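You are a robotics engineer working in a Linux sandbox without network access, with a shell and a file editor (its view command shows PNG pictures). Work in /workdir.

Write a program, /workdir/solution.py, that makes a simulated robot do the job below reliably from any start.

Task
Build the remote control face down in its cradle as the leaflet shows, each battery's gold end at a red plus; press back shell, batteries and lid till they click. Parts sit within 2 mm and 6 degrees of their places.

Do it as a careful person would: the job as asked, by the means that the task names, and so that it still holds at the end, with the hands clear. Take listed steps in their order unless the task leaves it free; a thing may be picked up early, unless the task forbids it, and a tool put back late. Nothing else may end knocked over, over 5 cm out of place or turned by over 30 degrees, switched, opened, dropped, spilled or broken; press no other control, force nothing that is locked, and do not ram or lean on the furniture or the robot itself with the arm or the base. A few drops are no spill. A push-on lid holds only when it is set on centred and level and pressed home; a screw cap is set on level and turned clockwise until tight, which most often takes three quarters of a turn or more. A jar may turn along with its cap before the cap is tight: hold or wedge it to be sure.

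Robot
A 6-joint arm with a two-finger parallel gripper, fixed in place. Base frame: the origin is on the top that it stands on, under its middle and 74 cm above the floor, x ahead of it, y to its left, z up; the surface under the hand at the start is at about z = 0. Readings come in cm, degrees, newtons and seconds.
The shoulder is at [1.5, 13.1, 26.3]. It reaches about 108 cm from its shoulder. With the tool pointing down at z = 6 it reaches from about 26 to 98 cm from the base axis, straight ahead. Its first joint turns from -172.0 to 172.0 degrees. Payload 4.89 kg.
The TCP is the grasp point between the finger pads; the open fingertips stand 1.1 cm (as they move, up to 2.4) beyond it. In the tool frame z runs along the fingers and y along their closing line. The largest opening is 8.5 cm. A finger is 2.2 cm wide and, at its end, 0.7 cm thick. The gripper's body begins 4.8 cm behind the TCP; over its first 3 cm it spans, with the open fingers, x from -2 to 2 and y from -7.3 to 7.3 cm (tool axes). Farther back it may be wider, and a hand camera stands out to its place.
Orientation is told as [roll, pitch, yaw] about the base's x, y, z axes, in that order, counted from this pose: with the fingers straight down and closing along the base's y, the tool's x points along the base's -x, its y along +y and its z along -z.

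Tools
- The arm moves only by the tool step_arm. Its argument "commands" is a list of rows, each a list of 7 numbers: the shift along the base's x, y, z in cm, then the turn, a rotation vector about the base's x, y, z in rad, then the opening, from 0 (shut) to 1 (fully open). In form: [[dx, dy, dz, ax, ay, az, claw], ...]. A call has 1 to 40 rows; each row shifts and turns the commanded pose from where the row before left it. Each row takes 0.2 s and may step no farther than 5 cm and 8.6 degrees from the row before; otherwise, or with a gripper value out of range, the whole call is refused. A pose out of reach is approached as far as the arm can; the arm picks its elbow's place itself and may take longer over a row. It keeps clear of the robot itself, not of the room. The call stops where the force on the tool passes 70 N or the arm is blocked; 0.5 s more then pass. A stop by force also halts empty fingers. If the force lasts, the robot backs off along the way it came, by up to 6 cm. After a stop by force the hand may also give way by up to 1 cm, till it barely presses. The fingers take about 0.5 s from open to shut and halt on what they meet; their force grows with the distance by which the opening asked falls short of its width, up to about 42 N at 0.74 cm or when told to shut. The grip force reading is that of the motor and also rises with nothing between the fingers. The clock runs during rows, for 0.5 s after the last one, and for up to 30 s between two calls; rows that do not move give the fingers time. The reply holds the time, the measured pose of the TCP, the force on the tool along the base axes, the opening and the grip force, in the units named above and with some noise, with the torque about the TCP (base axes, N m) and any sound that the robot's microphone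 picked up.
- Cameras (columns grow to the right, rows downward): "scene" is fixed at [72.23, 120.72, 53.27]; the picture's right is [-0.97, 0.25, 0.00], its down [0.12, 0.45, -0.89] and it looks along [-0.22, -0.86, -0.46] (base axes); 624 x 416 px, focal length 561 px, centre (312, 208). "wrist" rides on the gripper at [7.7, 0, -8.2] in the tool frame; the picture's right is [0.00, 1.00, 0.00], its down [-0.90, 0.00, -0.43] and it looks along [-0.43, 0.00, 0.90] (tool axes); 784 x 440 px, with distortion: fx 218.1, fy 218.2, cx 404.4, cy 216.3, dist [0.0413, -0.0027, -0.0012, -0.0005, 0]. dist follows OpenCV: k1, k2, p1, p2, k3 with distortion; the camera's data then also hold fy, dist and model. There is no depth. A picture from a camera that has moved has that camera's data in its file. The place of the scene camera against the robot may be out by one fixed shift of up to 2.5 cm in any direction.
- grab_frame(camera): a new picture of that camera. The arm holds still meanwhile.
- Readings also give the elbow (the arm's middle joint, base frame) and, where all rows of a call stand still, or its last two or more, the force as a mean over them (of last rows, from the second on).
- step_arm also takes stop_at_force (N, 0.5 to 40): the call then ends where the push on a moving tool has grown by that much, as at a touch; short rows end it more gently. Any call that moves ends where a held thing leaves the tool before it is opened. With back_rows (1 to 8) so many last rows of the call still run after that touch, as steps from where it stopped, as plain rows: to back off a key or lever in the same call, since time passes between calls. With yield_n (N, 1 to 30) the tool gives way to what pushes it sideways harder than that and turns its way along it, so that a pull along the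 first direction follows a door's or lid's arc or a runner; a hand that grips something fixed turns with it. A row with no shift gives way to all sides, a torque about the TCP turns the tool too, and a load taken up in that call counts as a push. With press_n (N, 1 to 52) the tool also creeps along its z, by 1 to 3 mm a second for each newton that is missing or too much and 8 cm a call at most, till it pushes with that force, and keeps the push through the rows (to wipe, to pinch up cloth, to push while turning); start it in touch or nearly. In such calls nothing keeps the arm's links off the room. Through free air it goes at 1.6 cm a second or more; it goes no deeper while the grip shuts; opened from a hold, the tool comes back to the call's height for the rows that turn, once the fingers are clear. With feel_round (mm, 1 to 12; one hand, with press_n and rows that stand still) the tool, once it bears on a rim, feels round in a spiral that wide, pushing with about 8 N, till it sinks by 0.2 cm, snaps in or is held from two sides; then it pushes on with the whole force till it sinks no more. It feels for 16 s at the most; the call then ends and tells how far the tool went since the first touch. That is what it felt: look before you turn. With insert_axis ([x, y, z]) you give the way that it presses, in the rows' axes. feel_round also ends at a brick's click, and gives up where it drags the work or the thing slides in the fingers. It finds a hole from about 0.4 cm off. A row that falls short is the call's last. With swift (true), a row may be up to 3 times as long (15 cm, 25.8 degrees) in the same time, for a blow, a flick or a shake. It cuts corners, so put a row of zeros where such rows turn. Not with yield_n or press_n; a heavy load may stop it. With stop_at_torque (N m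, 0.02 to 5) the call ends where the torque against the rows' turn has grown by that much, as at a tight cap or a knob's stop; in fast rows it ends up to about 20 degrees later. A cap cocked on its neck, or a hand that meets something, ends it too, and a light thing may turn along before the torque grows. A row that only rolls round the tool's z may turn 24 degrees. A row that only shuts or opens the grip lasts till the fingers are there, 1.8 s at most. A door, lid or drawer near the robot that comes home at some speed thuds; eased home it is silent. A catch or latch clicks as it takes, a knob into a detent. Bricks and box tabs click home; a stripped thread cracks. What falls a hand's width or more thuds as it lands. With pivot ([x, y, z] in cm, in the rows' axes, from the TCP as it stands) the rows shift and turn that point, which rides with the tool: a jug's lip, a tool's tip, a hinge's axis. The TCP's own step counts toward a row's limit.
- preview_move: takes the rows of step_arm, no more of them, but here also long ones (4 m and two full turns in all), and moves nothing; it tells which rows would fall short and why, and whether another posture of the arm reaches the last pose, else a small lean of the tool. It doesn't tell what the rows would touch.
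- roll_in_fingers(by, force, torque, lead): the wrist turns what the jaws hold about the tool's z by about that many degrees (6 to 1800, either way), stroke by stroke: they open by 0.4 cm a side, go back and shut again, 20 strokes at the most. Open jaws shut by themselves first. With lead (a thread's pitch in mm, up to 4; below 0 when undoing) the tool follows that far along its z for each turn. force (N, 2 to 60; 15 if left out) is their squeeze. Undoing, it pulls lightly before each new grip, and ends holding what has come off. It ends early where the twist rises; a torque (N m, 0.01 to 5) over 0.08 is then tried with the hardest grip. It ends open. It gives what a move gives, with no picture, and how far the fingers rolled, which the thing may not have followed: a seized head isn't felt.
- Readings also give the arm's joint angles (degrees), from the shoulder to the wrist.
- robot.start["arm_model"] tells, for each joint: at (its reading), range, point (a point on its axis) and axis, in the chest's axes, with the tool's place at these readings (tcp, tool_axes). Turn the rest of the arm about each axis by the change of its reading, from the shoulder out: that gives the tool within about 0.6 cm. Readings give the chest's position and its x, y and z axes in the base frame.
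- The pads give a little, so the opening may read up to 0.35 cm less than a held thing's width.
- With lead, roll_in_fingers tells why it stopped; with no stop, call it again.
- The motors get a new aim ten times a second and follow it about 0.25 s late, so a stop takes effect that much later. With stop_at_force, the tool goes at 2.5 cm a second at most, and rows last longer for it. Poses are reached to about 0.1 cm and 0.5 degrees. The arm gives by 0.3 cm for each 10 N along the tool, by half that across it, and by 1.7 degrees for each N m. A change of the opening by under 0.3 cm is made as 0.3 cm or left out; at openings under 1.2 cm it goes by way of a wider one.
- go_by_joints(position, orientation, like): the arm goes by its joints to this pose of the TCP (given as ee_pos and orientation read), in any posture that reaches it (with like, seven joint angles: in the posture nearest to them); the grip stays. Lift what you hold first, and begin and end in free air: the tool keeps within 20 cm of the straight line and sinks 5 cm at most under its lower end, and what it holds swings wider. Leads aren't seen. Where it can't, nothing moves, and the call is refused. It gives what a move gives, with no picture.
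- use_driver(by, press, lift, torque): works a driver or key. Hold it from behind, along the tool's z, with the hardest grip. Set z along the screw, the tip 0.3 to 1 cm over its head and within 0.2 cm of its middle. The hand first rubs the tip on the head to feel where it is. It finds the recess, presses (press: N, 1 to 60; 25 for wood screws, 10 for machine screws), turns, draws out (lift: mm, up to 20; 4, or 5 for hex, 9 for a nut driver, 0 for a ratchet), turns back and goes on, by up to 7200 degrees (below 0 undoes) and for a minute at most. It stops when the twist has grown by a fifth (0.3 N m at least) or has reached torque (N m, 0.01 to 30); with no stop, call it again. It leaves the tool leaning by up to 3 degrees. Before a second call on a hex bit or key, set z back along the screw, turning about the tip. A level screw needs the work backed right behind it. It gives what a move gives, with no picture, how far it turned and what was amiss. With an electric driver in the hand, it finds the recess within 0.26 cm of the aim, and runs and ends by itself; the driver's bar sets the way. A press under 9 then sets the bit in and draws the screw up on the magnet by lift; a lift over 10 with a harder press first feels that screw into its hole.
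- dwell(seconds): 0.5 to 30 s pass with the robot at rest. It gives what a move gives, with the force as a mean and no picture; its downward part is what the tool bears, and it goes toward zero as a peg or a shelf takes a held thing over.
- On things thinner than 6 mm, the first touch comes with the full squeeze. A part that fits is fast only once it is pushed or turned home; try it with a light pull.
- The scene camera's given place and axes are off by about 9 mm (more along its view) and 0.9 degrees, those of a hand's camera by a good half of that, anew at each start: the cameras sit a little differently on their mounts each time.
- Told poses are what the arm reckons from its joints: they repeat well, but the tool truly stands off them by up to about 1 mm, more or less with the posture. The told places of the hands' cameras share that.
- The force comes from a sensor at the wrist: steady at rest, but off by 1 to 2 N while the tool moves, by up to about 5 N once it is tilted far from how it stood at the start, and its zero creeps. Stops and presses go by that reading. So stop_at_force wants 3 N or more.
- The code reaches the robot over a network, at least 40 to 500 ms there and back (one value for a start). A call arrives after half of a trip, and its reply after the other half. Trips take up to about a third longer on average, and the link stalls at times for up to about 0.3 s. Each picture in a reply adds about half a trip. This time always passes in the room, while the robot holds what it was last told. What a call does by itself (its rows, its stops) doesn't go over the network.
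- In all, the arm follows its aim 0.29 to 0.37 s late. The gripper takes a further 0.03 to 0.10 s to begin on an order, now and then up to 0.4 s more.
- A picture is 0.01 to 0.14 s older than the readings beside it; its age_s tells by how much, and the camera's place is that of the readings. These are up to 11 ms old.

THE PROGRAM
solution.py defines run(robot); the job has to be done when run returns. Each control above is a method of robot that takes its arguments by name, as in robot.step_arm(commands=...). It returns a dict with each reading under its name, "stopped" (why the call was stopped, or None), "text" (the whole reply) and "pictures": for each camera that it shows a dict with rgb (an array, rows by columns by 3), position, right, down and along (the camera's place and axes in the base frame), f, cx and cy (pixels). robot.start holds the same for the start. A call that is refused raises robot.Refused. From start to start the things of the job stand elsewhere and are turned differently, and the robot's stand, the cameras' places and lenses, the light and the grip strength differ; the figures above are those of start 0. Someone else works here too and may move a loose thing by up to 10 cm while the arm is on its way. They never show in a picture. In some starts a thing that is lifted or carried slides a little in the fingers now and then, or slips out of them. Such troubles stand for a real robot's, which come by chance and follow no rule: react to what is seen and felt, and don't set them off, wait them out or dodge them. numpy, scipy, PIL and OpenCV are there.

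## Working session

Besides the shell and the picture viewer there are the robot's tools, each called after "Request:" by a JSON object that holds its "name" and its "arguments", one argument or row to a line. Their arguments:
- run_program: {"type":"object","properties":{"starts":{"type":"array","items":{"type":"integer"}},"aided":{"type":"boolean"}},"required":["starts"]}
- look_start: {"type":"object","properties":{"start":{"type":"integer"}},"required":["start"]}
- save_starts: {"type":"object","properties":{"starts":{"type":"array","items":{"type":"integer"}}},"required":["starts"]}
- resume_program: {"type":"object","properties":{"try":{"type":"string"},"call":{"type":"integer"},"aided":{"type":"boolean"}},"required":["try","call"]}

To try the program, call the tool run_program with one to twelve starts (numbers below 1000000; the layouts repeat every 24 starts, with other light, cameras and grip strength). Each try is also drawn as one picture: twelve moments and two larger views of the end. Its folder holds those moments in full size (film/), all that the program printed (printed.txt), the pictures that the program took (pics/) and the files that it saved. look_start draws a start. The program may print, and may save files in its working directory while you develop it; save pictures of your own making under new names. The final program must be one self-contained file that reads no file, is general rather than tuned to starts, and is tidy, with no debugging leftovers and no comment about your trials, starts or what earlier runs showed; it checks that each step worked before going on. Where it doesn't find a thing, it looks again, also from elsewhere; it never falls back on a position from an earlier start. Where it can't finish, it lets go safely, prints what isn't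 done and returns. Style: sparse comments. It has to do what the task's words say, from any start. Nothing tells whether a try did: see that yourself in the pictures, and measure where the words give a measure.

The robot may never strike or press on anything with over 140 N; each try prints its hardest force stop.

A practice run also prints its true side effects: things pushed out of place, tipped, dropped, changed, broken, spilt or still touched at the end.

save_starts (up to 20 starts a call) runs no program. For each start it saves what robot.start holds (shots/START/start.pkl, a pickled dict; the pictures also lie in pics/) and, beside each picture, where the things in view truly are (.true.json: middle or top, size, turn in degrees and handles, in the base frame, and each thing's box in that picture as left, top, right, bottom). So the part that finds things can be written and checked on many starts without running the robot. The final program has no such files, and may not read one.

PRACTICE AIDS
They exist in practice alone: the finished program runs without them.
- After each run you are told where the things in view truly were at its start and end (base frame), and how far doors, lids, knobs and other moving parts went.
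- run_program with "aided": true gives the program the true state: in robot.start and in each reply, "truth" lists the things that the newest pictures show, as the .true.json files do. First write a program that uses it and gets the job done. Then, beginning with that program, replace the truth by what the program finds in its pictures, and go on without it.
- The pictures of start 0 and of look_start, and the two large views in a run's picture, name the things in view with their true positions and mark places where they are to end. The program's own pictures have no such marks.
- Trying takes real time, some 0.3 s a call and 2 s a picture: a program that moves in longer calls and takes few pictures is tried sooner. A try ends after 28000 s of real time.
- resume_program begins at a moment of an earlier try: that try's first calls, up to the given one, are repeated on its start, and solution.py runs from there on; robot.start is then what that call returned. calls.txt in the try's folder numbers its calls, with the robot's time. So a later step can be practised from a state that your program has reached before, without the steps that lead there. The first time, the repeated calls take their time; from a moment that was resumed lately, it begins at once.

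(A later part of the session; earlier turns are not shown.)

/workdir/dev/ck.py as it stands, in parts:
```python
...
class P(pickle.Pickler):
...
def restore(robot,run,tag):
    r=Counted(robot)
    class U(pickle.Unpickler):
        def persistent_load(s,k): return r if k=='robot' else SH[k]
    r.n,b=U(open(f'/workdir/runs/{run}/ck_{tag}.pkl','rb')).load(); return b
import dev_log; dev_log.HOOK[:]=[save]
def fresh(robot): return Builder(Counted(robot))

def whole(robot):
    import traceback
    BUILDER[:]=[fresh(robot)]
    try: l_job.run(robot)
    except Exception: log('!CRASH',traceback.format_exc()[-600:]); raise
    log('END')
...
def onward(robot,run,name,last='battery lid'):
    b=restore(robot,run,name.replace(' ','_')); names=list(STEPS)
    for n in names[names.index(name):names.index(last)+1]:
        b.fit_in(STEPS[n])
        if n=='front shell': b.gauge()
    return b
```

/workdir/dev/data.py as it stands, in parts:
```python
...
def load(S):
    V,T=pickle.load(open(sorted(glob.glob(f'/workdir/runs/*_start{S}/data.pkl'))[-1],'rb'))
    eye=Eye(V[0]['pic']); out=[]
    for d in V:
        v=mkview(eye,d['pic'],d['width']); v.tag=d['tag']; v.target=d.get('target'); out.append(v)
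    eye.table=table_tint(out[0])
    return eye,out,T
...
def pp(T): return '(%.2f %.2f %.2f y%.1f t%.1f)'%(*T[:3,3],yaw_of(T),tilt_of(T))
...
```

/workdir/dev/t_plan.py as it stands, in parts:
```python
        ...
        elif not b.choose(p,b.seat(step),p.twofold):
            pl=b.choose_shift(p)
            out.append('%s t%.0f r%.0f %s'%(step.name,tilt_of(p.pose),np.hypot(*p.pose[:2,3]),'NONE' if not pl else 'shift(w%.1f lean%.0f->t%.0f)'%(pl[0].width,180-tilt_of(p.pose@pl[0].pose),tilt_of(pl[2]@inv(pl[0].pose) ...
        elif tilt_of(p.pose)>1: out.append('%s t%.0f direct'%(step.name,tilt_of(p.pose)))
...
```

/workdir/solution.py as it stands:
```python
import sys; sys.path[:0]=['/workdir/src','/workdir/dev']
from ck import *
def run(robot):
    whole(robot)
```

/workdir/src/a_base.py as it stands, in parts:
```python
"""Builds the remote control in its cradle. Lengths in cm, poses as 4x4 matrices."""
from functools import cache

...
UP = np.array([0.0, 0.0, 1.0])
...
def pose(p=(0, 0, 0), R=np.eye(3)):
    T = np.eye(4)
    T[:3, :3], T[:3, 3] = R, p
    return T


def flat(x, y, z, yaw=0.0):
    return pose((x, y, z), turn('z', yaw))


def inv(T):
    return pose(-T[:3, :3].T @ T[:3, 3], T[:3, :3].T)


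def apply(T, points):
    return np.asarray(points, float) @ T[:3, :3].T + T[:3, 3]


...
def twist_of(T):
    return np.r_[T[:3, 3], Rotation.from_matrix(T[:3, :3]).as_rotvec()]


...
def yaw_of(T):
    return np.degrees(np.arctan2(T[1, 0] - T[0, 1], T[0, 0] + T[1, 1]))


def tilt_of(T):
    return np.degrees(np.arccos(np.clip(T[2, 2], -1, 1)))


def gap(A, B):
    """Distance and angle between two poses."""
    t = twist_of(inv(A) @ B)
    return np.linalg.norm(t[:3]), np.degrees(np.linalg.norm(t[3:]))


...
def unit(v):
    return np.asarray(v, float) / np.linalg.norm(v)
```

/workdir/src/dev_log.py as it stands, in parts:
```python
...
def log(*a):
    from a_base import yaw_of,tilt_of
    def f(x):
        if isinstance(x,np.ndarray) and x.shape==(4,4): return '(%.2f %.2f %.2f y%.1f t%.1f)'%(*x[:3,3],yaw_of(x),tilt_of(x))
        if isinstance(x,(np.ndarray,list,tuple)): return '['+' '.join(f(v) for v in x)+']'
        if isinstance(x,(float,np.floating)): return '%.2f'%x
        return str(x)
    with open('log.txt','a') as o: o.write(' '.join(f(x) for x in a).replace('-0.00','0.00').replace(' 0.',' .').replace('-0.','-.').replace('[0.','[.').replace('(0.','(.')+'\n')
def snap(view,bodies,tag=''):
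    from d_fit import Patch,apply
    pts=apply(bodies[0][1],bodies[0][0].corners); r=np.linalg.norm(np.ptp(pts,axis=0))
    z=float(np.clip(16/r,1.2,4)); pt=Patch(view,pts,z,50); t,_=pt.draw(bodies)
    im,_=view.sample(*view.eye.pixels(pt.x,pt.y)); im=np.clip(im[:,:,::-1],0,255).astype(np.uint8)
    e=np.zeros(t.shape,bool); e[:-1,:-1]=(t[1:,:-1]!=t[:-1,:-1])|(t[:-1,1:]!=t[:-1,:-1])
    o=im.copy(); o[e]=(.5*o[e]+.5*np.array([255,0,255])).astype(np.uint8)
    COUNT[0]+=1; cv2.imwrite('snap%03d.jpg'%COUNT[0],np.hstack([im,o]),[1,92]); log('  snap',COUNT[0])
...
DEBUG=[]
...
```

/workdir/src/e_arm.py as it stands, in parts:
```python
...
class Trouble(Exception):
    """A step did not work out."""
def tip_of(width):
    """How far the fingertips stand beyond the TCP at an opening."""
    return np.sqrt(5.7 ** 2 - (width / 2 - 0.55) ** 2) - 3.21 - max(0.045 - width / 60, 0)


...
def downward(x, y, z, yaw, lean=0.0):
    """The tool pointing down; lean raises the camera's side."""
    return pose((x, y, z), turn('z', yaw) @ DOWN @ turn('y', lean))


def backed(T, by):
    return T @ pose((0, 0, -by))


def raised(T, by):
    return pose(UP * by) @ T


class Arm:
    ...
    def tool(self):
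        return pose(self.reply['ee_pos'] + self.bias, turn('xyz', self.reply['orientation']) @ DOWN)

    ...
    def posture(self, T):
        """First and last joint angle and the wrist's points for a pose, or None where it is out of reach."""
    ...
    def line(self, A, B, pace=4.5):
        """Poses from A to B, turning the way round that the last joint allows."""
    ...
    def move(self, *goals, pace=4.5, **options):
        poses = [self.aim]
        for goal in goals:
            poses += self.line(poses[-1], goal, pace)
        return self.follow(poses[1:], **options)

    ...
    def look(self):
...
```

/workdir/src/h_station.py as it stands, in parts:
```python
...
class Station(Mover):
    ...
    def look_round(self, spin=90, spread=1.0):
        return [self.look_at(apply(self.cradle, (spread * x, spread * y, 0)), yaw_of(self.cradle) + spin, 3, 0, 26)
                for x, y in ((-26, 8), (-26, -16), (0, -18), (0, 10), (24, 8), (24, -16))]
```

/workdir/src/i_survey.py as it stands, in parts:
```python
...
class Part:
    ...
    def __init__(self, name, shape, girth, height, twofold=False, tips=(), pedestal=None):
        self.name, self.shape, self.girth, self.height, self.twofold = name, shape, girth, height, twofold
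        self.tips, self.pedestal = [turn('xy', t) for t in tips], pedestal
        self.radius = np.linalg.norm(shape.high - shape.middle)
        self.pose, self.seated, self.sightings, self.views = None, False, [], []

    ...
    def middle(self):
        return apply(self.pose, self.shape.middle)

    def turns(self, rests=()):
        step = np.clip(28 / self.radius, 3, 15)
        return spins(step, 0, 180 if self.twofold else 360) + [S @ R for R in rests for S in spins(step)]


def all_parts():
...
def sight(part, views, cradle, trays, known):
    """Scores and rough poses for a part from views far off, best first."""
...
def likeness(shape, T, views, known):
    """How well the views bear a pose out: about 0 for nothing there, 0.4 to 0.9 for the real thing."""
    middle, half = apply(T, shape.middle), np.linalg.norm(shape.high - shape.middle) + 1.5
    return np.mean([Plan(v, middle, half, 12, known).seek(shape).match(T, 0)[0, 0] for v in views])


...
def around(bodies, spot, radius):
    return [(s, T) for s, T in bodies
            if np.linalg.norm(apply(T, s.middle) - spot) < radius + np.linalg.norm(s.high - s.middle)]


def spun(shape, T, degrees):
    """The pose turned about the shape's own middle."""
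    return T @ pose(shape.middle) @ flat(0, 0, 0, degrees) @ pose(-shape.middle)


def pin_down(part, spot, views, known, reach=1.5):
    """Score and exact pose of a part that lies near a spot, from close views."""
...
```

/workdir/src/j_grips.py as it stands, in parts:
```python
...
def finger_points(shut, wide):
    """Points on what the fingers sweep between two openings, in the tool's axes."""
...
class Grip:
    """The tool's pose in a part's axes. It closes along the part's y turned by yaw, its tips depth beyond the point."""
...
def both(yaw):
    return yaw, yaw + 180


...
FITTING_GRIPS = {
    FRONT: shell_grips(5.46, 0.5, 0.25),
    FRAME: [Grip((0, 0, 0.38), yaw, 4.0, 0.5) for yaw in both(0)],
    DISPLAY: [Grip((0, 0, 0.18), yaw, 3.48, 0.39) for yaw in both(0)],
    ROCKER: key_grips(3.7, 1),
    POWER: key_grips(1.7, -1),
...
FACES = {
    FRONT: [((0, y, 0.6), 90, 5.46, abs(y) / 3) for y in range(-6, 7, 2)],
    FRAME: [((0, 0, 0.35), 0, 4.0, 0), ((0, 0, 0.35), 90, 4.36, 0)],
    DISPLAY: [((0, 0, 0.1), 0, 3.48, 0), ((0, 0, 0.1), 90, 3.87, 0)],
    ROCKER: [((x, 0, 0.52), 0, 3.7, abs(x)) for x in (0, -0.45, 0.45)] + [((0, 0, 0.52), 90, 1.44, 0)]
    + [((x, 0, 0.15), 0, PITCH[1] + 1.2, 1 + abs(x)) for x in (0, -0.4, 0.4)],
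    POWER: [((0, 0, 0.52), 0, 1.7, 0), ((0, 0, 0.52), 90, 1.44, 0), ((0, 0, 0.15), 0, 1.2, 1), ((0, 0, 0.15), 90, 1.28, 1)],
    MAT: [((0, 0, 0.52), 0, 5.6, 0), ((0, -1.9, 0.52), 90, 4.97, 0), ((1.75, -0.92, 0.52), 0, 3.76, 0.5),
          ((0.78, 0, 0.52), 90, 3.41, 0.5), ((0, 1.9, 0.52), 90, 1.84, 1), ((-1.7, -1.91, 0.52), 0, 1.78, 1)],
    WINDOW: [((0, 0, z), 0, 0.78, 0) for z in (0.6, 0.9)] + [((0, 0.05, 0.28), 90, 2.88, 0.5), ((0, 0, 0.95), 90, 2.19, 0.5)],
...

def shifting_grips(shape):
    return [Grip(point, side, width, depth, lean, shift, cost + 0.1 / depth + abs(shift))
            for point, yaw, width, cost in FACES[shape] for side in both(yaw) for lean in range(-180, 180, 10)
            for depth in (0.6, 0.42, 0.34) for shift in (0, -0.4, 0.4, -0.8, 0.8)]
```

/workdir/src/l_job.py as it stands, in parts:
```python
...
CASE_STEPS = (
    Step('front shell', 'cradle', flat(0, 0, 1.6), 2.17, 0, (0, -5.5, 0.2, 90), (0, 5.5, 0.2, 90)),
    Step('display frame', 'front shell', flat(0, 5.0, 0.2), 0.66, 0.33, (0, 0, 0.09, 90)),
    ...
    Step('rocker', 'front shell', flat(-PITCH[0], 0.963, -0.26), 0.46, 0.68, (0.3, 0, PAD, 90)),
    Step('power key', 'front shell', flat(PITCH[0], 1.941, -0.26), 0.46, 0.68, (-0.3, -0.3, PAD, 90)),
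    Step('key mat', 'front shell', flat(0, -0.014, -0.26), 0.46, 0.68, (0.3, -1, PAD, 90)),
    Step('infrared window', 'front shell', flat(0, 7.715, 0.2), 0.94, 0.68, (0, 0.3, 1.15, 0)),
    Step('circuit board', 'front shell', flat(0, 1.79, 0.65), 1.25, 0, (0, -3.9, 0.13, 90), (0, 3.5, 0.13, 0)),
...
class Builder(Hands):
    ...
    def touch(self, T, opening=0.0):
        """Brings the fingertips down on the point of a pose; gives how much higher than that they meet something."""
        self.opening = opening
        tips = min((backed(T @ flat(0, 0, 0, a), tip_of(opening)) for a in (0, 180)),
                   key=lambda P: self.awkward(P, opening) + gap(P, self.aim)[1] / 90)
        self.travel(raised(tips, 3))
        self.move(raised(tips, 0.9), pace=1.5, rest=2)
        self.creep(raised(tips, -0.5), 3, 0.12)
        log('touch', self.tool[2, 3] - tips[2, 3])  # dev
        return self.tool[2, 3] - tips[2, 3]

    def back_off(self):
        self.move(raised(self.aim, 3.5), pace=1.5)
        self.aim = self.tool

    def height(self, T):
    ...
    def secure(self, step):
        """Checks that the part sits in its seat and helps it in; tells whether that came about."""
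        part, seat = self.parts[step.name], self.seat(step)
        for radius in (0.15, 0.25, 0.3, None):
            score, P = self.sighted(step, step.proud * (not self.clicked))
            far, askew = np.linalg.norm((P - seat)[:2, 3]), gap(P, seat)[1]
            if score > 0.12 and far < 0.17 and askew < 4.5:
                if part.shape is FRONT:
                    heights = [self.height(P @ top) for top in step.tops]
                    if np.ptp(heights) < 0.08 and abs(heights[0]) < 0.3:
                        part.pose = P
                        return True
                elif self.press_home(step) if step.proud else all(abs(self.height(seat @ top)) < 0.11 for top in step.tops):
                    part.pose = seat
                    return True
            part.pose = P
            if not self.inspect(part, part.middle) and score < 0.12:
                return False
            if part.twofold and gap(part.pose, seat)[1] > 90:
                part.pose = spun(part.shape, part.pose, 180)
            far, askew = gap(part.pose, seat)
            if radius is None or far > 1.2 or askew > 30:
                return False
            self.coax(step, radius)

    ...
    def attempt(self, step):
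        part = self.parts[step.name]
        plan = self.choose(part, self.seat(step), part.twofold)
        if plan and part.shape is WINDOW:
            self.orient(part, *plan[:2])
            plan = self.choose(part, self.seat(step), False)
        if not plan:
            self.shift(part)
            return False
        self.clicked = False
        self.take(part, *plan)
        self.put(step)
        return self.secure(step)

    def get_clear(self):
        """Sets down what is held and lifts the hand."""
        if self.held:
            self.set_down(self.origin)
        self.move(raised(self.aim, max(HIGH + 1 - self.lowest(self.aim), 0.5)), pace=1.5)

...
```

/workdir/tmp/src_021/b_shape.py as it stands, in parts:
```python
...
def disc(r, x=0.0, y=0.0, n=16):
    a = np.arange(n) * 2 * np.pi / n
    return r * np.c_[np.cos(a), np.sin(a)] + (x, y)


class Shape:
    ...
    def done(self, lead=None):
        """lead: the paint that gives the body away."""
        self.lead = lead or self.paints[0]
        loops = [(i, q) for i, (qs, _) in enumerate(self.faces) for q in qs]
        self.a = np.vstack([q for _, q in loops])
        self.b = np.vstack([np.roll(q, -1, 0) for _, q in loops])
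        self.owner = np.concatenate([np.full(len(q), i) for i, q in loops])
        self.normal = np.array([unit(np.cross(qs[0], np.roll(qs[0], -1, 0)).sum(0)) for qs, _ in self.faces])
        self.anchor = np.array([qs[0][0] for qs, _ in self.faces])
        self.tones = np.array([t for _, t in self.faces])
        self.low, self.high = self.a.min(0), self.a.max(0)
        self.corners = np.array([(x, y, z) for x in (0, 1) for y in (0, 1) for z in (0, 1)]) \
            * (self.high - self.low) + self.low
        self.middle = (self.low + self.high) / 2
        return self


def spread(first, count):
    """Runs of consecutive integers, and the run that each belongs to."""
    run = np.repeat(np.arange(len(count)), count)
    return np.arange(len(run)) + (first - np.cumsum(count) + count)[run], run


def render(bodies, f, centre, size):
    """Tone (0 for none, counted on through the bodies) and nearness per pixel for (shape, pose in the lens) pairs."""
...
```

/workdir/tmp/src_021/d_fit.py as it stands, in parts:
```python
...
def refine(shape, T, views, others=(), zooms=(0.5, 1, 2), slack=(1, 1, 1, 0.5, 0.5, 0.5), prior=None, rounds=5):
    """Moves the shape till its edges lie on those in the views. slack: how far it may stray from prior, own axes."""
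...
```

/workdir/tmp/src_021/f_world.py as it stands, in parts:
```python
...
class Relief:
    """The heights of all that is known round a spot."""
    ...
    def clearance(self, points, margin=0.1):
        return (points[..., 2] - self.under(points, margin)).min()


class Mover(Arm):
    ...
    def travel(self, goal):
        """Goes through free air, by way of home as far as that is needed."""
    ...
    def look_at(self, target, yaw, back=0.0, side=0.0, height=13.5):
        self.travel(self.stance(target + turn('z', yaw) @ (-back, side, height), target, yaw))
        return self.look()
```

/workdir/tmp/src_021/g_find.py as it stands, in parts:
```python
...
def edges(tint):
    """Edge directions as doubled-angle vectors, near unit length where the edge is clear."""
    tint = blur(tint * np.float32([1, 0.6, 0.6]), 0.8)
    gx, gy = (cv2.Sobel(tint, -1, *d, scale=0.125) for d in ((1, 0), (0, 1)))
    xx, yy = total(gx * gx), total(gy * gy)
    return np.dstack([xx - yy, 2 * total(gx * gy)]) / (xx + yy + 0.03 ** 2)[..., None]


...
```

View /workdir/runs/029_start51/film.png

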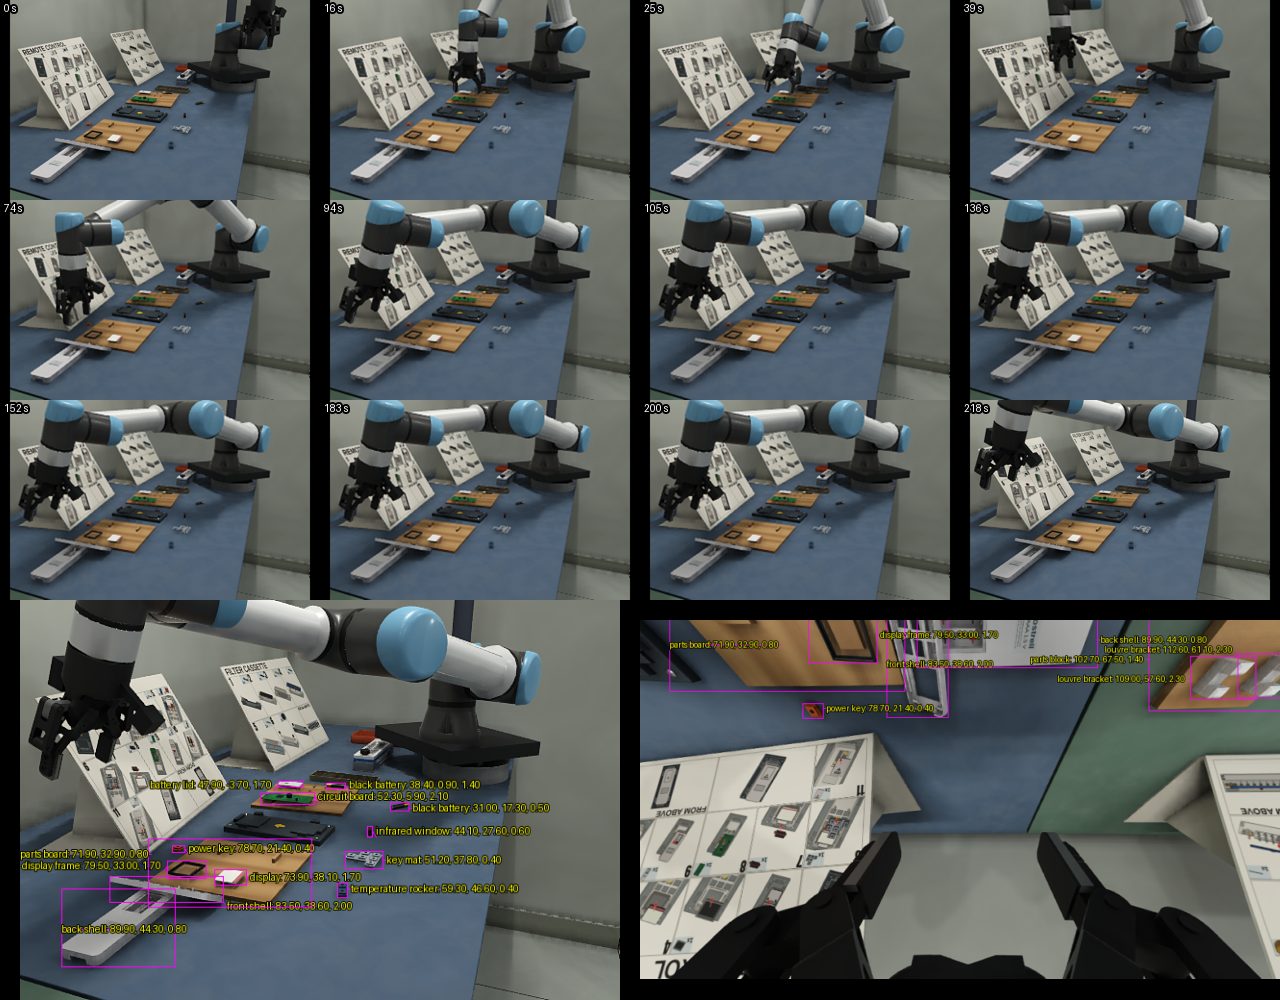

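```bash
cd /workdir/src; cp -r ../src ../tmp/src_029; python - <<'E'
import re
def sub(f,a,b,n=1):
    s=open(f).read(); assert s.count(a)>=1,(f,a); open(f,'w').write(s.replace(a,b) if n==0 else s.replace(a,b,n))
# shapes: points along the edges
sub('b_shape.py',"""        self.middle = (self.low + self.high) / 2
        return self
""","""        self.middle = (self.low + self.high) / 2
        return self

    @cached_property
    def points(self):
        \"\"\"Points all along the edges.\"\"\"
        count = (np.linalg.norm(self.b - self.a, axis=1) / 0.4).astype(int) + 1
        k, edge = spread(0 * count, count)
        points = self.a[edge] + (k / count[edge])[:, None] * (self.b - self.a)[edge]
        return points[np.unique(np.round(points / 0.2), axis=0, return_index=True)[1]]
""")
sub('a_base.py',"from functools import cache","from functools import cache, cached_property")
sub('j_grips.py',"""def shifting_grips(shape):
    return [Grip(point, side, width, depth, lean, shift, cost + 0.1 / depth + abs(shift))
            for point, yaw, width, cost in FACES[shape] for side in both(yaw) for lean in range(-180, 180, 10)
            for depth in (0.6, 0.42, 0.34) for shift in (0, -0.4, 0.4, -0.8, 0.8)]""",
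"""@cache
def shifting_grips(shape):
    \"\"\"All grips by those faces in which the fingers keep clear of the rest of the part, cheapest first.\"\"\"
    above, below = (Relief([(shape, T)], np.zeros(3)) for T in (np.eye(4), pose((0, 0, 9), DOWN)))

    def clear(grip):
        points = apply(grip.pose, finger_points(grip.width + 0.3, grip.width + 0.7))
        under = apply(pose((0, 0, 9), DOWN), points)
        return not ((points[:, 2] < above.under(points, 0)) & (under[:, 2] < below.under(under, 0))).any()

    grips = [Grip(point, side, width, depth, lean, shift, cost + 0.1 / depth + abs(shift))
             for point, yaw, width, cost in FACES[shape] for side in both(yaw) for lean in range(-180, 180, 10)
             for depth in (0.6, 0.42, 0.34) for shift in (0, -0.4, 0.4, -0.8, 0.8)]
    return sorted(filter(clear, grips), key=lambda grip: grip.cost)""")
sub('j_grips.py',"""    MAT: [((0, 0, 0.52), 0, 5.6, 0), ((0, -1.9, 0.52), 90, 4.97, 0), ((1.75, -0.92, 0.52), 0, 3.76, 0.5),
          ((0.78, 0, 0.52), 90, 3.41, 0.5), ((0, 1.9, 0.52), 90, 1.84, 1), ((-1.7, -1.91, 0.52), 0, 1.78, 1)],""",
"""    MAT: [((0, 0, 0.52), 0, 5.6, 0), ((0, -1.9, 0.52), 90, 4.97, 0), ((2.25, -0.92, 0.52), 0, 3.76, 1),
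          ((0.78, 0.3, 0.52), 90, 3.41, 0.5), ((0, 2.3, 0.52), 90, 1.84, 1.5), ((-2.25, -1.91, 0.52), 0, 1.78, 1.5)],""")
sub('i_survey.py',"self.pose, self.seated, self.sightings, self.views = None, False, [], []","self.pose, self.seated = None, False\n        self.sightings, self.views, self.misses = [], [], []")
E
cat > k_plan.py <<'E'
from j_grips import *  # dev


# ---------------------------------------------------------------- finding parts and planning how to take them

LEVEL = (1, 1, 1e-4, 1e-4, 1e-4, 1)


def zooms_for(part):
    return (1, 2) if part.radius < 5 else (0.6, 1.2)


def upright(shape, T):
    """A battery's pose with its own z as far up as it goes."""
    if shape is not BATTERY:
        return T
    x = unit(np.cross(T[:3, 1], UP))
    return pose(T[:3, 3], np.c_[x, T[:3, 1], np.cross(x, T[:3, 1])])


def levelled(part, views, others):
    """The part's pose; what lies nearly level is taken to lie level."""
    T = upright(part.shape, part.pose)
    if tilt_of(T) > (1.2 if part.radius > 5 else 5.5):
        return T
    T = pose(apply(T, part.shape.middle)) @ flat(0, 0, 0, yaw_of(T)) @ pose(-part.shape.middle)
    return refine(part.shape, T, views, others, zooms_for(part)[1:], (1, 1, 1, 1e-4, 1e-4, 1))


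class Planner(Station):
    def __init__(self, robot):
        super().__init__(robot)
        self.parts, self.held, self.hold = all_parts(), None, None

    def scene(self, *without):
        parts = [p for p in self.parts.values() if p.pose is not None and p not in without and p is not self.held]
        return self.fixtures + [(LEAFLET, T) for T in self.leaflets] + [(p.shape, p.pose) for p in parts]

    def near(self, part):
        return around(self.scene(part), part.middle, part.radius + 2)

    def take_stock(self):
        """Rough places of the loose parts. The shells look alike and may lie on each other, so both orders are tried."""
        def spot(part):
            part.pose = None
            part.sightings = [f for f in sight(part, self.survey, self.cradle, self.trays, self.scene()) if f[0] > 0.1]
            score, part.pose = part.sightings[0] if part.sightings else (0.0, None)
            return score

        loose = [p for p in self.parts.values() if not p.seated]
        for part in loose:
            part.pose = None
        front, back = self.parts['front shell'], self.parts['back shell']
        scores = {}
        for part in loose:
            scores[part] = spot(part)
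            if part is back and front in loose:
                first = [(p.sightings, p.pose) for p in (front, back)]
                front.pose = None
                if spot(back) + spot(front) < scores[front] + scores[back]:
                    (front.sightings, front.pose), (back.sightings, back.pose) = first
        log('stock', [(p.name[:9], p.sightings[0][0] if p.sightings else None) for p in loose])  # dev

    def inspect(self, part, spot):
        """Looks closely for the part round a spot; tells whether it is there."""
        height = 15 if part.radius > 5 else 12.5
        views = [self.look_at(spot, yaw_of(self.cradle) + 90, back, side, height)
                 for back, side in ((2.5, -5.5), (9, 0), (2.5, 5.5))]
        hidden = [self.parts['back shell']] if part.shape is FRONT else []
        score, T = pin_down(part, spot, views, self.scene(part, *hidden), 8 if part.radius > 7 else 1.5)
        log('inspect', part.name, score, T)  # dev
        snap(views[1], [(part.shape, T)])  # dev
        if score > 0.3:
            part.pose, part.views = T, views
            part.pose = levelled(part, views, self.near(part))
        return score > 0.3

    def search_near(self, part):
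        """Looks for the part within a hand's width of where it was."""
        spot = np.r_[part.middle[:2], 1.0]
        views = [self.look_at(spot, yaw_of(self.cradle) + 90, 3, side, 19) for side in (-6, 6)]
        found = [T for score, T in sight(part, views, self.cradle, self.trays, self.scene(part)) if score > 0.2]
        log('!near', found[:2])  # dev
        return any(self.inspect(part, apply(T, part.shape.middle)) for T in found[:2] if gap(T, pose(spot))[0] < 16)

    def locate(self, part):
        self.opening = FULL
        if part.pose is not None and (self.inspect(part, part.middle) or self.search_near(part)):
            return
        for spin, spread in ((90, 1.0), (0, 1.3)):
            self.survey = self.look_round(spin, spread)
            self.take_stock()
            if any(self.inspect(part, apply(T, part.shape.middle)) for _, T in part.sightings[:3]):
                return
        raise Trouble(f'the {part.name} is not to be found')

    def ground(self, part, half=14, scale=10):
        """The relief round a part, lowered where the part is seen a little too deep in it."""
        relief = Relief(self.scene(part), part.middle, half, scale)
        lowest = apply(part.pose, part.shape.points)[:, 2].min()
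        floor = 0.8 if lowest > 0.5 and relief.under(part.middle, 0) > 0.7 else 0.0
        relief.heights -= np.clip(floor - lowest, 0, 0.28)
        return relief

    def awkward(self, T, width):
        room = min(self.room(P, width) for P in (T, backed(T, 4), raised(T, 4)))
        return np.inf if room < 0.5 else 1 / room + abs(self.posture(T)[1]) / 300

    def approach(self, T, width, relief):
        """The opening with which to come to a grip, and a cost that tells how tight it is."""
        for cost, (spare, margin) in enumerate(((1.0, 0.3), (0.7, 0.2), (0.5, 0.1))):
            if relief.clearance(apply(T, finger_points(width, width + spare)), margin) > -0.04:
                return width + spare, cost + self.awkward(T, width + spare)
        return width, np.inf

    def choose(self, part, seat, twofold):
        """The best grip that takes the part as it lies and can bring it to its seat, or None."""
        relief, best = self.ground(part), (np.inf, None)
        for grip in FITTING_GRIPS[part.shape]:
            for spin in (0, 180) if twofold else (0,):
                T = spun(part.shape, part.pose, spin) @ grip.pose
                if grip.cost >= best[0] or T[2, 2] > -0.4 or part.missed(T) > 1 and not part.pedestal:
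                    continue
                wide, cost = self.approach(T, grip.width, relief)
                cost += grip.cost + self.awkward(seat @ grip.pose, wide) + 2 * part.missed(T)
                if cost < best[0]:
                    best = cost, (grip, spin, wide)
        return best[1]

    def parking(self, part):
        """A free spot on the table, well within reach."""
        bodies = [(inv(T), s) for s, T in self.scene(part) if s is not LEAFLET]

        def merit(p):
            free = min(np.linalg.norm(q - np.clip(q, s.low, s.high)) for q, s in ((apply(B, p), s) for B, s in bodies))
            return min(free - part.radius, 8) - 0.2 * abs(np.linalg.norm((p - self.shoulder)[:2]) - 56)

        return max(apply(self.cradle, [(x, y, 0) for x in range(-28, 30, 3) for y in range(-28, -12, 3)]), key=merit)

    def choose_shift(self, part):
        """A grip for a part that lies badly, and the tool's pose for setting it down as upright as can be."""
        spot = self.parking(part)
        here, there = self.ground(part), Relief(self.scene(part), spot, 24, 5)
        outward = np.degrees(np.arctan2(spot[1], spot[0]))
        best = np.inf, None
        for grip in shifting_grips(part.shape):
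            T = part.pose @ grip.pose
            if T[2, 2] > -0.5 or grip.cost > best[0] or part.missed(T):
                continue
            wide, cost = self.approach(T, grip.width, here)
            cost += grip.cost + 3 * (1 + T[2, 2])
            if cost > best[0]:
                continue
            hold = inv(grip.pose)
            for lean in range(-40, 70, 5):
                tilt = tilt_of(downward(0, 0, 0, 0, lean) @ hold)
                price = cost + tilt / 15 + 4 * (tilt > 30) + 8 * (tilt > 97) + abs(lean) / 60
                for yaw in outward + np.array([90, -90, 0, 180]) if price < best[0] else ():
                    P = downward(0, 0, 0, yaw, lean)
                    P[:3, 3] = spot - apply(P @ hold, part.shape.middle)
                    P = raised(P, 0.05 - apply(P @ hold, part.shape.a)[:, 2].min())
                    drop = max(0.1 - there.clearance(apply(P, finger_points(grip.width, grip.width + 0.7))), 0)
                    P = raised(P, drop)
                    full = price + 2 * drop + self.awkward(P, wide)
                    if full < best[0]:
                        best = full, (grip, wide, P)
        log('shift', best[0], best[1] and (part.pose @ best[1][0].pose, best[1][2], best[1][2] @ inv(best[1][0].pose)))  # dev
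        return best[1]

    def ways_out(self, part, relief):
        """Straight ways along which the part can slide onto bare table, each with a cost, cheapest first."""
        body, ways = apply(part.pose, part.shape.points), []
        sunk = max(-relief.clearance(body, 0), 0)
        for heading in disc(1, n=24):
            steps = np.outer(np.arange(0, 16.1, 0.5), np.r_[heading, 0])
            under = relief.under(body + steps[:, None], 0)
            covered = (under > 0.3).mean(1)
            climbs = np.maximum.accumulate(covered - np.minimum.accumulate(covered))
            bumps = np.maximum.accumulate((under - body[:, 2]).max(1))
            for k in range(4, len(steps), 2):
                end = part.middle + steps[k]
                x, y, _ = apply(inv(self.cradle), end)
                tight = sum(relief.under(body + steps[k], margin).max() > 0.3 for margin in (0.4, 1.0, 1.6, 2.2))
                if bumps[k] < sunk + 0.15 and covered[k] == 0 and abs(x + 7) < 37 and y > -29:
                    reach = max(abs(np.linalg.norm((end - self.shoulder)[:2]) - 62) - 24, 0)
                    ways.append((k / 10 + 20 * climbs[k] + 1.2 * tight + reach, steps[k]))
        return sorted(ways, key=lambda way: way[0])

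    def choose_drag(self, part):
        """The pose in which the shut fingertips meet the part, and the way to draw it to where it can be gripped."""
        relief, own = self.ground(part, 28, 5), Relief([(part.shape, part.pose)], part.middle)
        own.heights[own.heights == 0] = -9
        tips, best = finger_points(0, 0), (np.inf, None)
        for price, way in self.ways_out(part, relief)[:40]:
            for lean in (0, -12, 12, -24, 24, 36):
                for yaw in range(0, 360, 30) if price + abs(lean) / 12 < best[0] else ():
                    T = downward(0, 0, 0, yaw, lean)
                    T[:3, 3] = part.middle - apply(T, (-1.08 * np.sign(lean), 0, tip_of(0)))
                    T = raised(T, -own.clearance(apply(T, tips), 0))
                    sink = max(apply(T, tips)[:, 2].min() - part.shape.middle[2], 0)
                    path = [pose(t * way - t * sink * UP) @ T for t in np.linspace(0, 1, 6)]
                    if min(relief.clearance(apply(P, tips), 0.2) for P in path) > 0.05:
                        cost = price + abs(lean) / 12 + self.awkward(T, 0) + self.awkward(path[-1], 0) + part.missed(T)
                        best = min(best, (cost, (T, way)), key=lambda b: b[0])
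        log('drag', best[0], best[1])  # dev
        return best[1]
E
git -C /workdir status >/dev/null 2>&1 || echo nogit
cat > k_hands.py <<'E'
from k_plan import *  # dev


# ---------------------------------------------------------------- taking and moving parts

class Hands(Planner):
    def follow(self, poses, rest=1, **options):
        arrived = super().follow(poses, rest, **options)
        if self.held and 'left the tool' in str(self.reply['stopped']):
            self.lose()
        return arrived

    def lose(self):
        part, P = self.held, self.tool @ self.hold
        self.held, self.load = None, np.zeros((0, 4))
        log('lost', inv(self.origin) @ P)  # dev
        part.pose = raised(P, self.origin[2, 3] - P[2, 3])
        raise Trouble(f'the {part.name} has slipped out')

    def settle(self, goal, within=0.025, tries=12):
        """Goes to a pose as exactly as it can: each axis sticks by up to 0.1, anew after each excursion."""
        self.move(goal, pace=1.0, rest=2)
        for k in range(tries):
            off = goal[:3, 3] - self.tool[:3, 3]
            wrong = np.abs(off) > np.array([1, 1, 2]) * within * (1 + k / tries)
            if not wrong.any():
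                break
            target = pose(np.where(wrong, goal[:3, 3], self.aim[:3, 3]), goal[:3, :3])
            away = wrong * (np.abs(off) < 0.07) * np.r_[np.sign(off[:2]), 1] * (0.13 + 0.025 * (k % 4))
            self.follow([pose(away) @ target] * 2 * int(away.any()) + [target])

    def creep(self, goal, force, pace=0.15):
        """Goes on by the way that is left to a pose, till the force grows; tells whether it got there."""
        way = goal[:3, 3] - self.tool[:3, 3]
        n = int(np.linalg.norm(way) / pace) + 1
        return self.follow([pose(way * k / n) @ self.aim for k in range(1, n + 1)], stop_at_force=force)

    def level_with(self, goal):
        for k in range(5):
            off = goal[2, 3] - self.tool[2, 3]
            if abs(off) < 0.035:
                break
            target = raised(self.aim, off)
            self.follow([raised(target, 0.14 + 0.03 * k)] * 2 + [target])

    def come_down(self, T, opening=0.0):
        """Lowers the tool to a pose till it meets something; gives how much higher than the pose that is."""
        self.opening = opening
        self.travel(raised(T, 3))
        self.move(raised(T, 0.9), pace=1.5, rest=2)
        self.creep(raised(T, -0.5), 3, 0.12)
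        log('touch', self.tool[2, 3] - T[2, 3])  # dev
        return self.tool[2, 3] - T[2, 3]

    def back_off(self):
        self.move(raised(self.aim, 3.5), pace=1.5)
        self.aim = self.tool

    def look_over(self, over, offsets):
        """Views with the tool turned as it is to work, so that the arm's own errors drop out."""
        views = []
        for x, y in offsets:
            T = raised(over @ pose((x, y, 0)), 0.8 * bool(x or y))
            if self.room(T) > 0.5 and self.lowest(T) > 2:
                self.move(T)
                views.append(self.look())
        return views or [self.look()]

    def take(self, part, grip, spin, wide):
        """Grips the part and lifts it."""
        part.pose = spun(part.shape, part.pose, spin)
        over = backed(part.pose @ grip.pose, 3.2)
        self.opening = wide
        self.travel(raised(over, 1.5))
        views = self.look_over(over, ((0, 4), (0, -4), (-3, 0), (0, 0)))
        level = tilt_of(part.pose) < 0.5
        P = refine(part.shape, part.pose, views, self.near(part), zooms_for(part), LEVEL if level else (1, 1, 1, 1, 1, 1))
        score = likeness(part.shape, P, views[-1:], self.scene(part))
        log('take', part.name, score, P, *gap(P, part.pose))  # dev
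        if score < 0.25 or gap(P, part.pose)[0] > 0.4:
            raise Trouble(f'the {part.name} has moved')
        part.pose = upright(part.shape, P)
        goal = part.pose @ grip.pose
        part.misses.append(goal)
        self.settle(backed(goal, 1.0), 0.05, 3)
        grounded = level and goal[2, 2] < -0.999 and apply(grip.pose, (0, 0, tip_of(grip.width)))[2] < 0.1 \
            and not part.pedestal
        if grounded and not self.creep(raised(goal, -0.3 - tip_of(grip.width) + tip_of(wide)), 3, 0.12):
            rise = self.tool[2, 3] - tip_of(self.width) - part.pose[2, 3]
            log('ground', rise)  # dev
            if abs(rise) < 0.25:
                part.pose, goal = raised(part.pose, rise), raised(goal, rise)
        elif not grounded:
            self.creep(goal, 6, 0.25)
        if gap(goal, self.tool)[0] > 0.25 and self.tool[2, 3] > goal[2, 3]:
            raise Trouble(f'the fingers do not get round the {part.name}')
        self.level_with(goal)
        log('at grip', (inv(goal) @ self.tool)[:3, 3], self.reply['stopped'])  # dev
        if DEBUG: snap(self.look(), [(part.shape, part.pose)])  # dev
        self.grip(grip.width - 0.27)
        log('gripped', self.width, grip.width, self.reply['grip_force'], self.reply['ft_force'])  # dev
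        if abs(self.width - grip.width) > 0.17 or self.reply['grip_force'] < 2.5:
            self.grip(wide)
            raise Trouble(f'the {part.name} is not held')
        self.held, self.hold, self.origin = part, inv(self.tool) @ part.pose, part.pose
        self.hold[1, 3] -= apply(self.hold, grip.point)[1]
        self.load = np.c_[apply(self.hold, part.shape.corners), np.zeros(8)]
        self.move(raised(self.aim, 1.0), pace=0.5, rest=0)
        self.move(raised(self.aim, max(HIGH + 0.2 - self.lowest(self.aim), 1)), pace=2)
        part.misses.pop()

    def check_hold(self, others=()):
        """Sees whether the part still sits in the fingers as it was taken, and measures it anew where it has slid."""
        part, view = self.held, self.look()
        if self.reply['grip_force'] < 1.5:
            self.lose()
        axes, zooms = np.abs(self.hold[:3, :3].T), zooms_for(part)
        taken = view.tool @ self.hold
        P = refine(part.shape, taken, [view], others, zooms, np.r_[axes @ (0.15, 0.1, 1e-4), axes @ (1e-4, 1e-4, 0.05)])
        shift = (inv(view.tool) @ P - self.hold)[:3, 3]
        log('hold', likeness(part.shape, P, [view], []), twist_of(inv(view.tool) @ P @ inv(self.hold))[3:] * 57.3, shift, self.width, self.reply['grip_force'])  # dev
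        snap(view, [(part.shape, P)])  # dev
        if abs(shift[0]) > 0.13:
            P = refine(part.shape, taken @ pose(self.hold[2, :3] * shift[0]), [view], others, zooms,
                       np.r_[axes @ (0.01, 1e-4, 1), axes @ (1e-4, 0.2, 1e-4)])
            log('!SLID', likeness(part.shape, P, [view], []), twist_of(inv(view.tool) @ P @ inv(self.hold))[3:] * 57.3, (inv(view.tool) @ P - self.hold)[:3, 3])  # dev
            snap(view, [(part.shape, P)])  # dev
            self.hold = inv(view.tool) @ P
            if gap(P, taken)[1] > 6:
                raise Trouble(f'the {part.name} has turned in the fingers')

    def let_go(self):
        part, width = self.held, self.width
        part.pose, self.held = self.tool @ self.hold, None
        self.grip(self.opening + 0.34)
        self.grip(width + 0.5)
        self.load = np.zeros((0, 4))
        self.move(backed(self.aim, 0.8), pace=0.4, rest=0)
        self.move(backed(self.aim, 2.7), pace=2)

    def set_down(self, goal):
        self.travel(raised(goal, HIGH))
        self.move(raised(goal, 0.9), pace=1.5)
        self.creep(goal, 4)
        self.let_go()

    def drag(self, part, T, way):
        """Draws the part along under a light press of the fingertips."""
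        part.misses.append(T)
        self.come_down(T)
        self.follow([self.aim] * 3 + self.line(self.aim, pose(way) @ self.aim, 0.3), press_n=4, insert_axis=[0, 0, -1])
        log('dragged', self.tool[:3, 3] - T[:3, 3], self.reply['stopped'], self.reply['ft_force'])  # dev
        part.pose = pose(np.r_[(self.tool - T)[:2, 3], 0]) @ part.pose
        self.aim = self.tool
        self.back_off()

    def free(self, part):
        """Brings a part that cannot be taken as it lies to where it can."""
        shift = self.choose_shift(part)
        drag = None if shift and len(part.misses) % 3 < 2 else self.choose_drag(part)
        if drag:
            self.drag(part, *drag)
        elif shift:
            self.take(part, shift[0], 0, shift[1])
            self.set_down(shift[2])
        else:
            raise Trouble(f'there is no way to grip the {part.name}')
E
python - <<'E'
def sub(f,a,b,n=1):
    s=open(f).read(); assert s.count(a)>=1,(f,a); open(f,'w').write(s.replace(a,b) if n==0 else s.replace(a,b,n))
sub('i_survey.py',"""    def turns(self""","""    def missed(self, T):
        \"\"\"How often the tool has failed at about this pose.\"\"\"
        return sum(far < 0.7 and angle < 25 for far, angle in (gap(T, P) for P in self.misses))

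    def turns(self""")
sub('l_job.py',"""        self.opening = opening
        tips = min((backed(T @ flat(0, 0, 0, a), tip_of(opening)) for a in (0, 180)),
                   key=lambda P: self.awkward(P, opening) + gap(P, self.aim)[1] / 90)
        self.travel(raised(tips, 3))
        self.move(raised(tips, 0.9), pace=1.5, rest=2)
        self.creep(raised(tips, -0.5), 3, 0.12)
        log('touch', self.tool[2, 3] - tips[2, 3])  # dev
        return self.tool[2, 3] - tips[2, 3]

    def back_off(self):
        self.move(raised(self.aim, 3.5), pace=1.5)
        self.aim = self.tool
""","""        return self.come_down(min((backed(T @ flat(0, 0, 0, a), tip_of(opening)) for a in (0, 180)),
                                  key=lambda P: self.awkward(P, opening) + gap(P, self.aim)[1] / 90), opening)
""")
sub('l_job.py',"self.shift(part)","self.free(part)")
sub('l_job.py',"self.set_down(self.origin)","self.set_down(self.origin @ inv(self.hold))")
sub('l_job.py',"far < 0.17 and","far < (0.4 if part.shape is BATTERY else 0.17) and")
sub('../dev/t_plan.py',"pl=b.choose_shift(p)\n","pl=b.choose_shift(p); t1=time.time(); dr=None if pl else b.choose_drag(p)\n            if dr: out.append('DRAG %s %s %.0fs'%(pp(dr[0]),np.round(dr[1],1),time.time()-t1))\n")
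sub('../dev/ck.py',"r.n,b=U(open(f'/workdir/runs/{run}/ck_{tag}.pkl','rb')).load(); return b","r.n,b=U(open(f'/workdir/runs/{run}/ck_{tag}.pkl','rb')).load()\n    for p in b.parts.values():\n        for k,v in vars(all_parts()[p.name]).items(): vars(p).setdefault(k,v)\n    return b")
E
cd ../dev;  export OMP_NUM_THREADS=1 OPENBLAS_NUM_THREADS=1; (python t_plan.py $(seq 24 35) > ../tmp/p1.txt &  python t_plan.py $(seq 36 47) > ../tmp/p2.txt; wait); cat ../tmp/p1.txt ../tmp/p2.txt | sed 's/ lean0->t0//g; s/power key/pow/g; s/key mat/mat/g; s/front shell/front/g; s/infrared window/ir/g'
```

```text
nogit
L0 pow t0 r100 shift(w1.4 lean10->t0) | first battery t6 direct
L1 front t9 direct | mat t13 r33 shift(w5.6 lean3->t5)
L2 front t7 direct | display t7 direct | rocker t17 r62 shift(w1.4 lean17->t0)
L3 DRAG (83.42 38.59 4.46 y0.0 t180.0) [-9.9  9.9  0. ] 0s | front t29 r92 NONE | back shell t2 direct
L4 front t4 direct | DRAG (68.33 43.73 4.00 y0.0 t180.0) [-1.5  2.6  0. ] 0s | pow t44 r81 NONE
L5 front t3 direct
L6 
L7 
L8 ir t43 r32 NONE | first battery t0 r28 shift(w1.0 lean20->t0)
L9 front t7 direct
L10 
L11 rocker t179 r76 shift(w3.2 lean41->t90) | first battery t0 r29 shift(w1.0 lean10->t0)
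L12 pow t0 r54 shift(w1.7) | mat t0 r48 shift(w5.0) | first battery t0 r31 shift(w1.0 lean20->t0)
L13 front t5 direct | rocker t52 r83 shift(w3.7 lean12->t0)
L14 front t4 direct | mat t12 direct | ir t0 r33 shift(w0.8 lean10->t0)
L15 mat t30 r56 shift(w3.8 lean30->t0)
L16 rocker t0 r100 shift(w1.4 lean10->t0) | second battery t0 r50 shift(w1.0 lean10->t0)
L17 ir t0 r73 shift(w0.8)
L18 front t6 direct | ir t89 r34 shift(w2.2 lean59->t10)
L19 front t1 direct | rocker t80 r55 shift(w3.7 lean20->t10) | first battery t0 r31 shift(w1.0 lean10->t0) | second battery t0 r31 shift(w1.0 lean10->t0)
L20 front t8 direct | second battery t16 r32 shift(w1.0 lean4->t5)
L21 front t6 direct | rocker t0 r99 shift(w3.7 lean10->t0) | second battery t13 direct
L22 DRAG (88.41 44.71 4.22 y-120.0 t144.0) [-10.   0.   0.] 1s | front t0 r100 NONE | second battery t0 r29 shift(w1.0 lean20->t0)
L23 mat t10 r47 shift(w5.0 lean10->t0)
```

```bash
cd /workdir; cat > dev/R <<'E'
#!/bin/bash
# R : stub for whole runs;  R run 'name' 'last' : stub for resume_program
if [ -z "$1" ]; then body="whole(robot)"; else body="onward(robot,'$1','$2','${3:-battery lid}')"; grep "checkpoint ${2// /_} " /workdir/runs/$1/log.txt; fi
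printf "import sys; sys.path[:0]=['/workdir/src','/workdir/dev']\nfrom ck import *\ndef run(robot):\n    $body\n" > /workdir/solution.py
E
chmod +x dev/R; dev/R 029_start52 'power key' 'power key'
```

```text
== checkpoint power_key call 230
```

Request:
{"name": "resume_program", "arguments": {
  "try": "029_start52",
  "call": 230,
  "aided": true
}}

```text
start 52: the program ran to its end; ended at 528 s after 86 calls; force stops 0; side effects: none; picture: runs/030_start52/film.png
truly, at the start (base frame, cm): front shell middle [47.6, 42.9, 1.1], turned 128.0 degrees; display frame middle [78.8, 31.5, 1.7], turned -138.0 degrees; display middle [73.5, 36.8, 1.7], turned -133.0 degrees; key mat middle [43.7, 35.3, 0.4], turned -121.0 degrees; temperature rocker middle [67.1, 24.3, 1.2], turned 33.0 degrees; power key middle [68.3, 43.8, 0.8], turned -105.0 degrees; infrared window middle [35.8, 17.0, 0.6], turned -83.0 degrees; circuit board middle [53.5, 9.0, 2.1], turned -138.0 degrees; back shell middle [86.9, 46.8, 0.8], turned -89.0 degrees; black battery middle [38.6, 23.2, 0.5], turned 82.0 degrees; black battery middle [31.1, 25.8, 0.5], turned 171.0 degrees; battery lid middle [48.1, -0.1, 1.7], turned -136.0 degrees; parts board middle [47.7, 7.6, 0.8], turned -136.0 degrees; clogged filter middle [32.8, -5.2, 0.8], turned -45.0 degrees; parts board middle [71.2, 31.7, 0.8], turned -135.0 degrees; black thumb nut middle [22.9, -13.0, 5.0], turned -135.0 degrees
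truly, at the end (base frame, cm): front shell middle [59.3, 19.9, 2.2], turned -135.0 degrees; display frame middle [62.9, 16.4, 2.0], turned -135.0 degrees; display middle [62.9, 16.4, 2.1], turned -136.0 degrees; key mat middle [43.7, 35.3, 0.4], turned -121.0 degrees; temperature rocker middle [61.2, 20.5, 1.8], turned 46.0 degrees; power key middle [59.4, 17.3, 1.8], turned 45.0 degrees; infrared window middle [35.8, 17.0, 0.6], turned -83.0 degrees; circuit board middle [53.5, 9.0, 2.1], turned -138.0 degrees; back shell middle [86.9, 46.8, 0.8], turned -89.0 degrees; black battery middle [38.6, 23.2, 0.5], turned 82.0 degrees; black battery middle [31.1, 25.8, 0.5], turned 171.0 degrees; battery lid middle [48.1, -0.1, 1.7], turned -136.0 degrees; parts board middle [47.7, 7.6, 0.8], turned -136.0 degrees; parts board middle [71.2, 31.7, 0.8], turned -135.0 degrees; remote control leaflet middle [84.4, 6.7, 13.3], turned -120.0 degrees; clogged filter middle [32.8, -5.2, 0.8], turned -45.0 degrees
```

```bash
cd /workdir; dev/L | cut -c1-200
```

```text
== checkpoint power_key call 230
inspect power key .72 (68.50 43.53 .49 y-95.6 t44.2) # 1
shift inf None
drag .82 [(68.31 43.73 4.02 y0.0 t180.0) [-1.50 2.60 .00]]
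touch -.03
dragged [-1.51 2.72 -.23] None [1.60 .60 .50]
inspect power key .91 (67.47 45.74 .83 y17.3 t178.1) # 2
shift 14.80 [(66.94 45.20 2.66 y40.6 t159.0) (48.03 45.17 2.08 y-44.9 t115.0) (46.77 46.42 1.19 y45.1 t95.0)]
take power key .81 (67.46 45.69 .80 y128.2 t176.9) .06 2.67
at grip [-.04 -.08 -.05] None
gripped 1.45 1.28 18.40 [-3.90 -.20 9.70]
inspect power key .82 (47.30 45.99 -.02 y45.8 t1.4) # 3
take power key .78 (47.28 45.99 -.02 y-134.2 t0.0) .02 .19
ground -.03
at grip [-.03 -.05 .00] None
gripped 1.68 1.70 7.30 [1.20 .00 .80]
hold .26 [.00 .00 -2.85] [-.07 .03 .00] 1.68 7.10 # 4 # 5
put (.01 -.03 .91 y-.0 t0.2) .88 [1.10 .10 .80]
sighted .49 (.03 .02 .00 y-1.1 t0.0) # 6
touch .08
```

```bash
cd /workdir; dev/R 029_start51 'front shell' 'front shell'
```

```text
== checkpoint front_shell call 27
```

Request:
{"name": "resume_program", "arguments": {
  "try": "029_start51",
  "call": 27,
  "aided": true
}}

```text
start 51: the program ran to its end; ended at 187 s after 86 calls; force stops 0; side effects: none; picture: runs/031_start51/film.png
truly, at the start (base frame, cm): front shell middle [83.5, 38.6, 2.0], turned -136.0 degrees; display frame middle [79.5, 33.0, 1.7], turned -136.0 degrees; display middle [73.9, 38.1, 1.7], turned -131.0 degrees; key mat middle [51.2, 37.8, 0.4], turned -136.0 degrees; temperature rocker middle [59.3, 46.6, 0.4], turned 153.0 degrees; power key middle [78.7, 21.4, 0.4], turned 42.0 degrees; infrared window middle [44.1, 27.6, 0.6], turned 62.0 degrees; circuit board middle [52.3, 5.9, 2.1], turned -132.0 degrees; back shell middle [89.9, 44.3, 0.8], turned -44.0 degrees; black battery middle [31.0, 17.3, 0.5], turned 98.0 degrees; black battery middle [38.4, 0.9, 1.4], turned -118.0 degrees; battery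 lid middle [47.9, -3.7, 1.7], turned -130.0 degrees
truly, at the end (base frame, cm): front shell middle [59.3, 19.9, 2.2], turned -135.0 degrees; display frame middle [79.5, 33.0, 1.7], turned -136.0 degrees; display middle [73.9, 38.1, 1.7], turned -131.0 degrees; key mat middle [51.2, 37.8, 0.4], turned -136.0 degrees; temperature rocker middle [59.3, 46.6, 0.4], turned 153.0 degrees; power key middle [78.7, 21.4, 0.4], turned 42.0 degrees; infrared window middle [44.1, 27.6, 0.6], turned 62.0 degrees; circuit board middle [52.3, 5.9, 2.1], turned -132.0 degrees; back shell middle [89.4, 44.9, 0.8], turned -41.0 degrees; black battery middle [31.0, 17.3, 0.5], turned 98.0 degrees; black battery middle [38.4, 0.9, 1.4], turned -118.0 degrees; battery lid middle [47.9, -3.7, 1.7], turned -130.0 degrees; parts board middle [46.7, 3.8, 0.8], turned -130.0 degrees; remote control leaflet middle [80.9, 1.3, 13.3], turned -126.0 degrees; parts board middle [71.9, 32.9, 0.8], turned -133.0 degrees; clogged filter middle [32.8, -5.2, 0.8], turned -45.0 degrees
```

```bash
cd /workdir; dev/L | cut -c1-200;  dev/R 029_start49 'key mat' 'key mat'
```

```text
== checkpoint front_shell call 27
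inspect front shell .70 (83.70 38.84 1.42 y-136.3 t28.9) # 1
shift inf None
drag 7.42 [(83.49 38.62 4.52 y0.0 t180.0) [-11.31 11.31 .00]]
touch -.33
dragged [-11.30 11.34 -1.94] None [.70 -1.20 3.70]
inspect front shell .87 (74.33 47.71 -.12 y-133.4 t0.2) # 2
take front shell .85 (74.34 47.68 -.12 y-133.3 t0.0) .02 .04
at grip [.07 -.01 .01] None
gripped 5.51 5.46 16.30 [.40 -.30 .40]
hold .44 [.00 -.01 .01] [.03 -.01 .00] 5.51 16.40 # 3 # 4
put (.02 .03 -.05 y-.2 t0.1) -.10 [.20 -.30 .60]
sighted .77 (-.01 -.02 .00 y-.4 t0.0) # 5
touch -.01
touch -.02
touch -.04
gauge 10 -.04 [-.02 -.06 -.06 -.19 .10 -.18] (.00 -.04 1.56 y-.1 t0.0)
== checkpoint key_mat call 287
```

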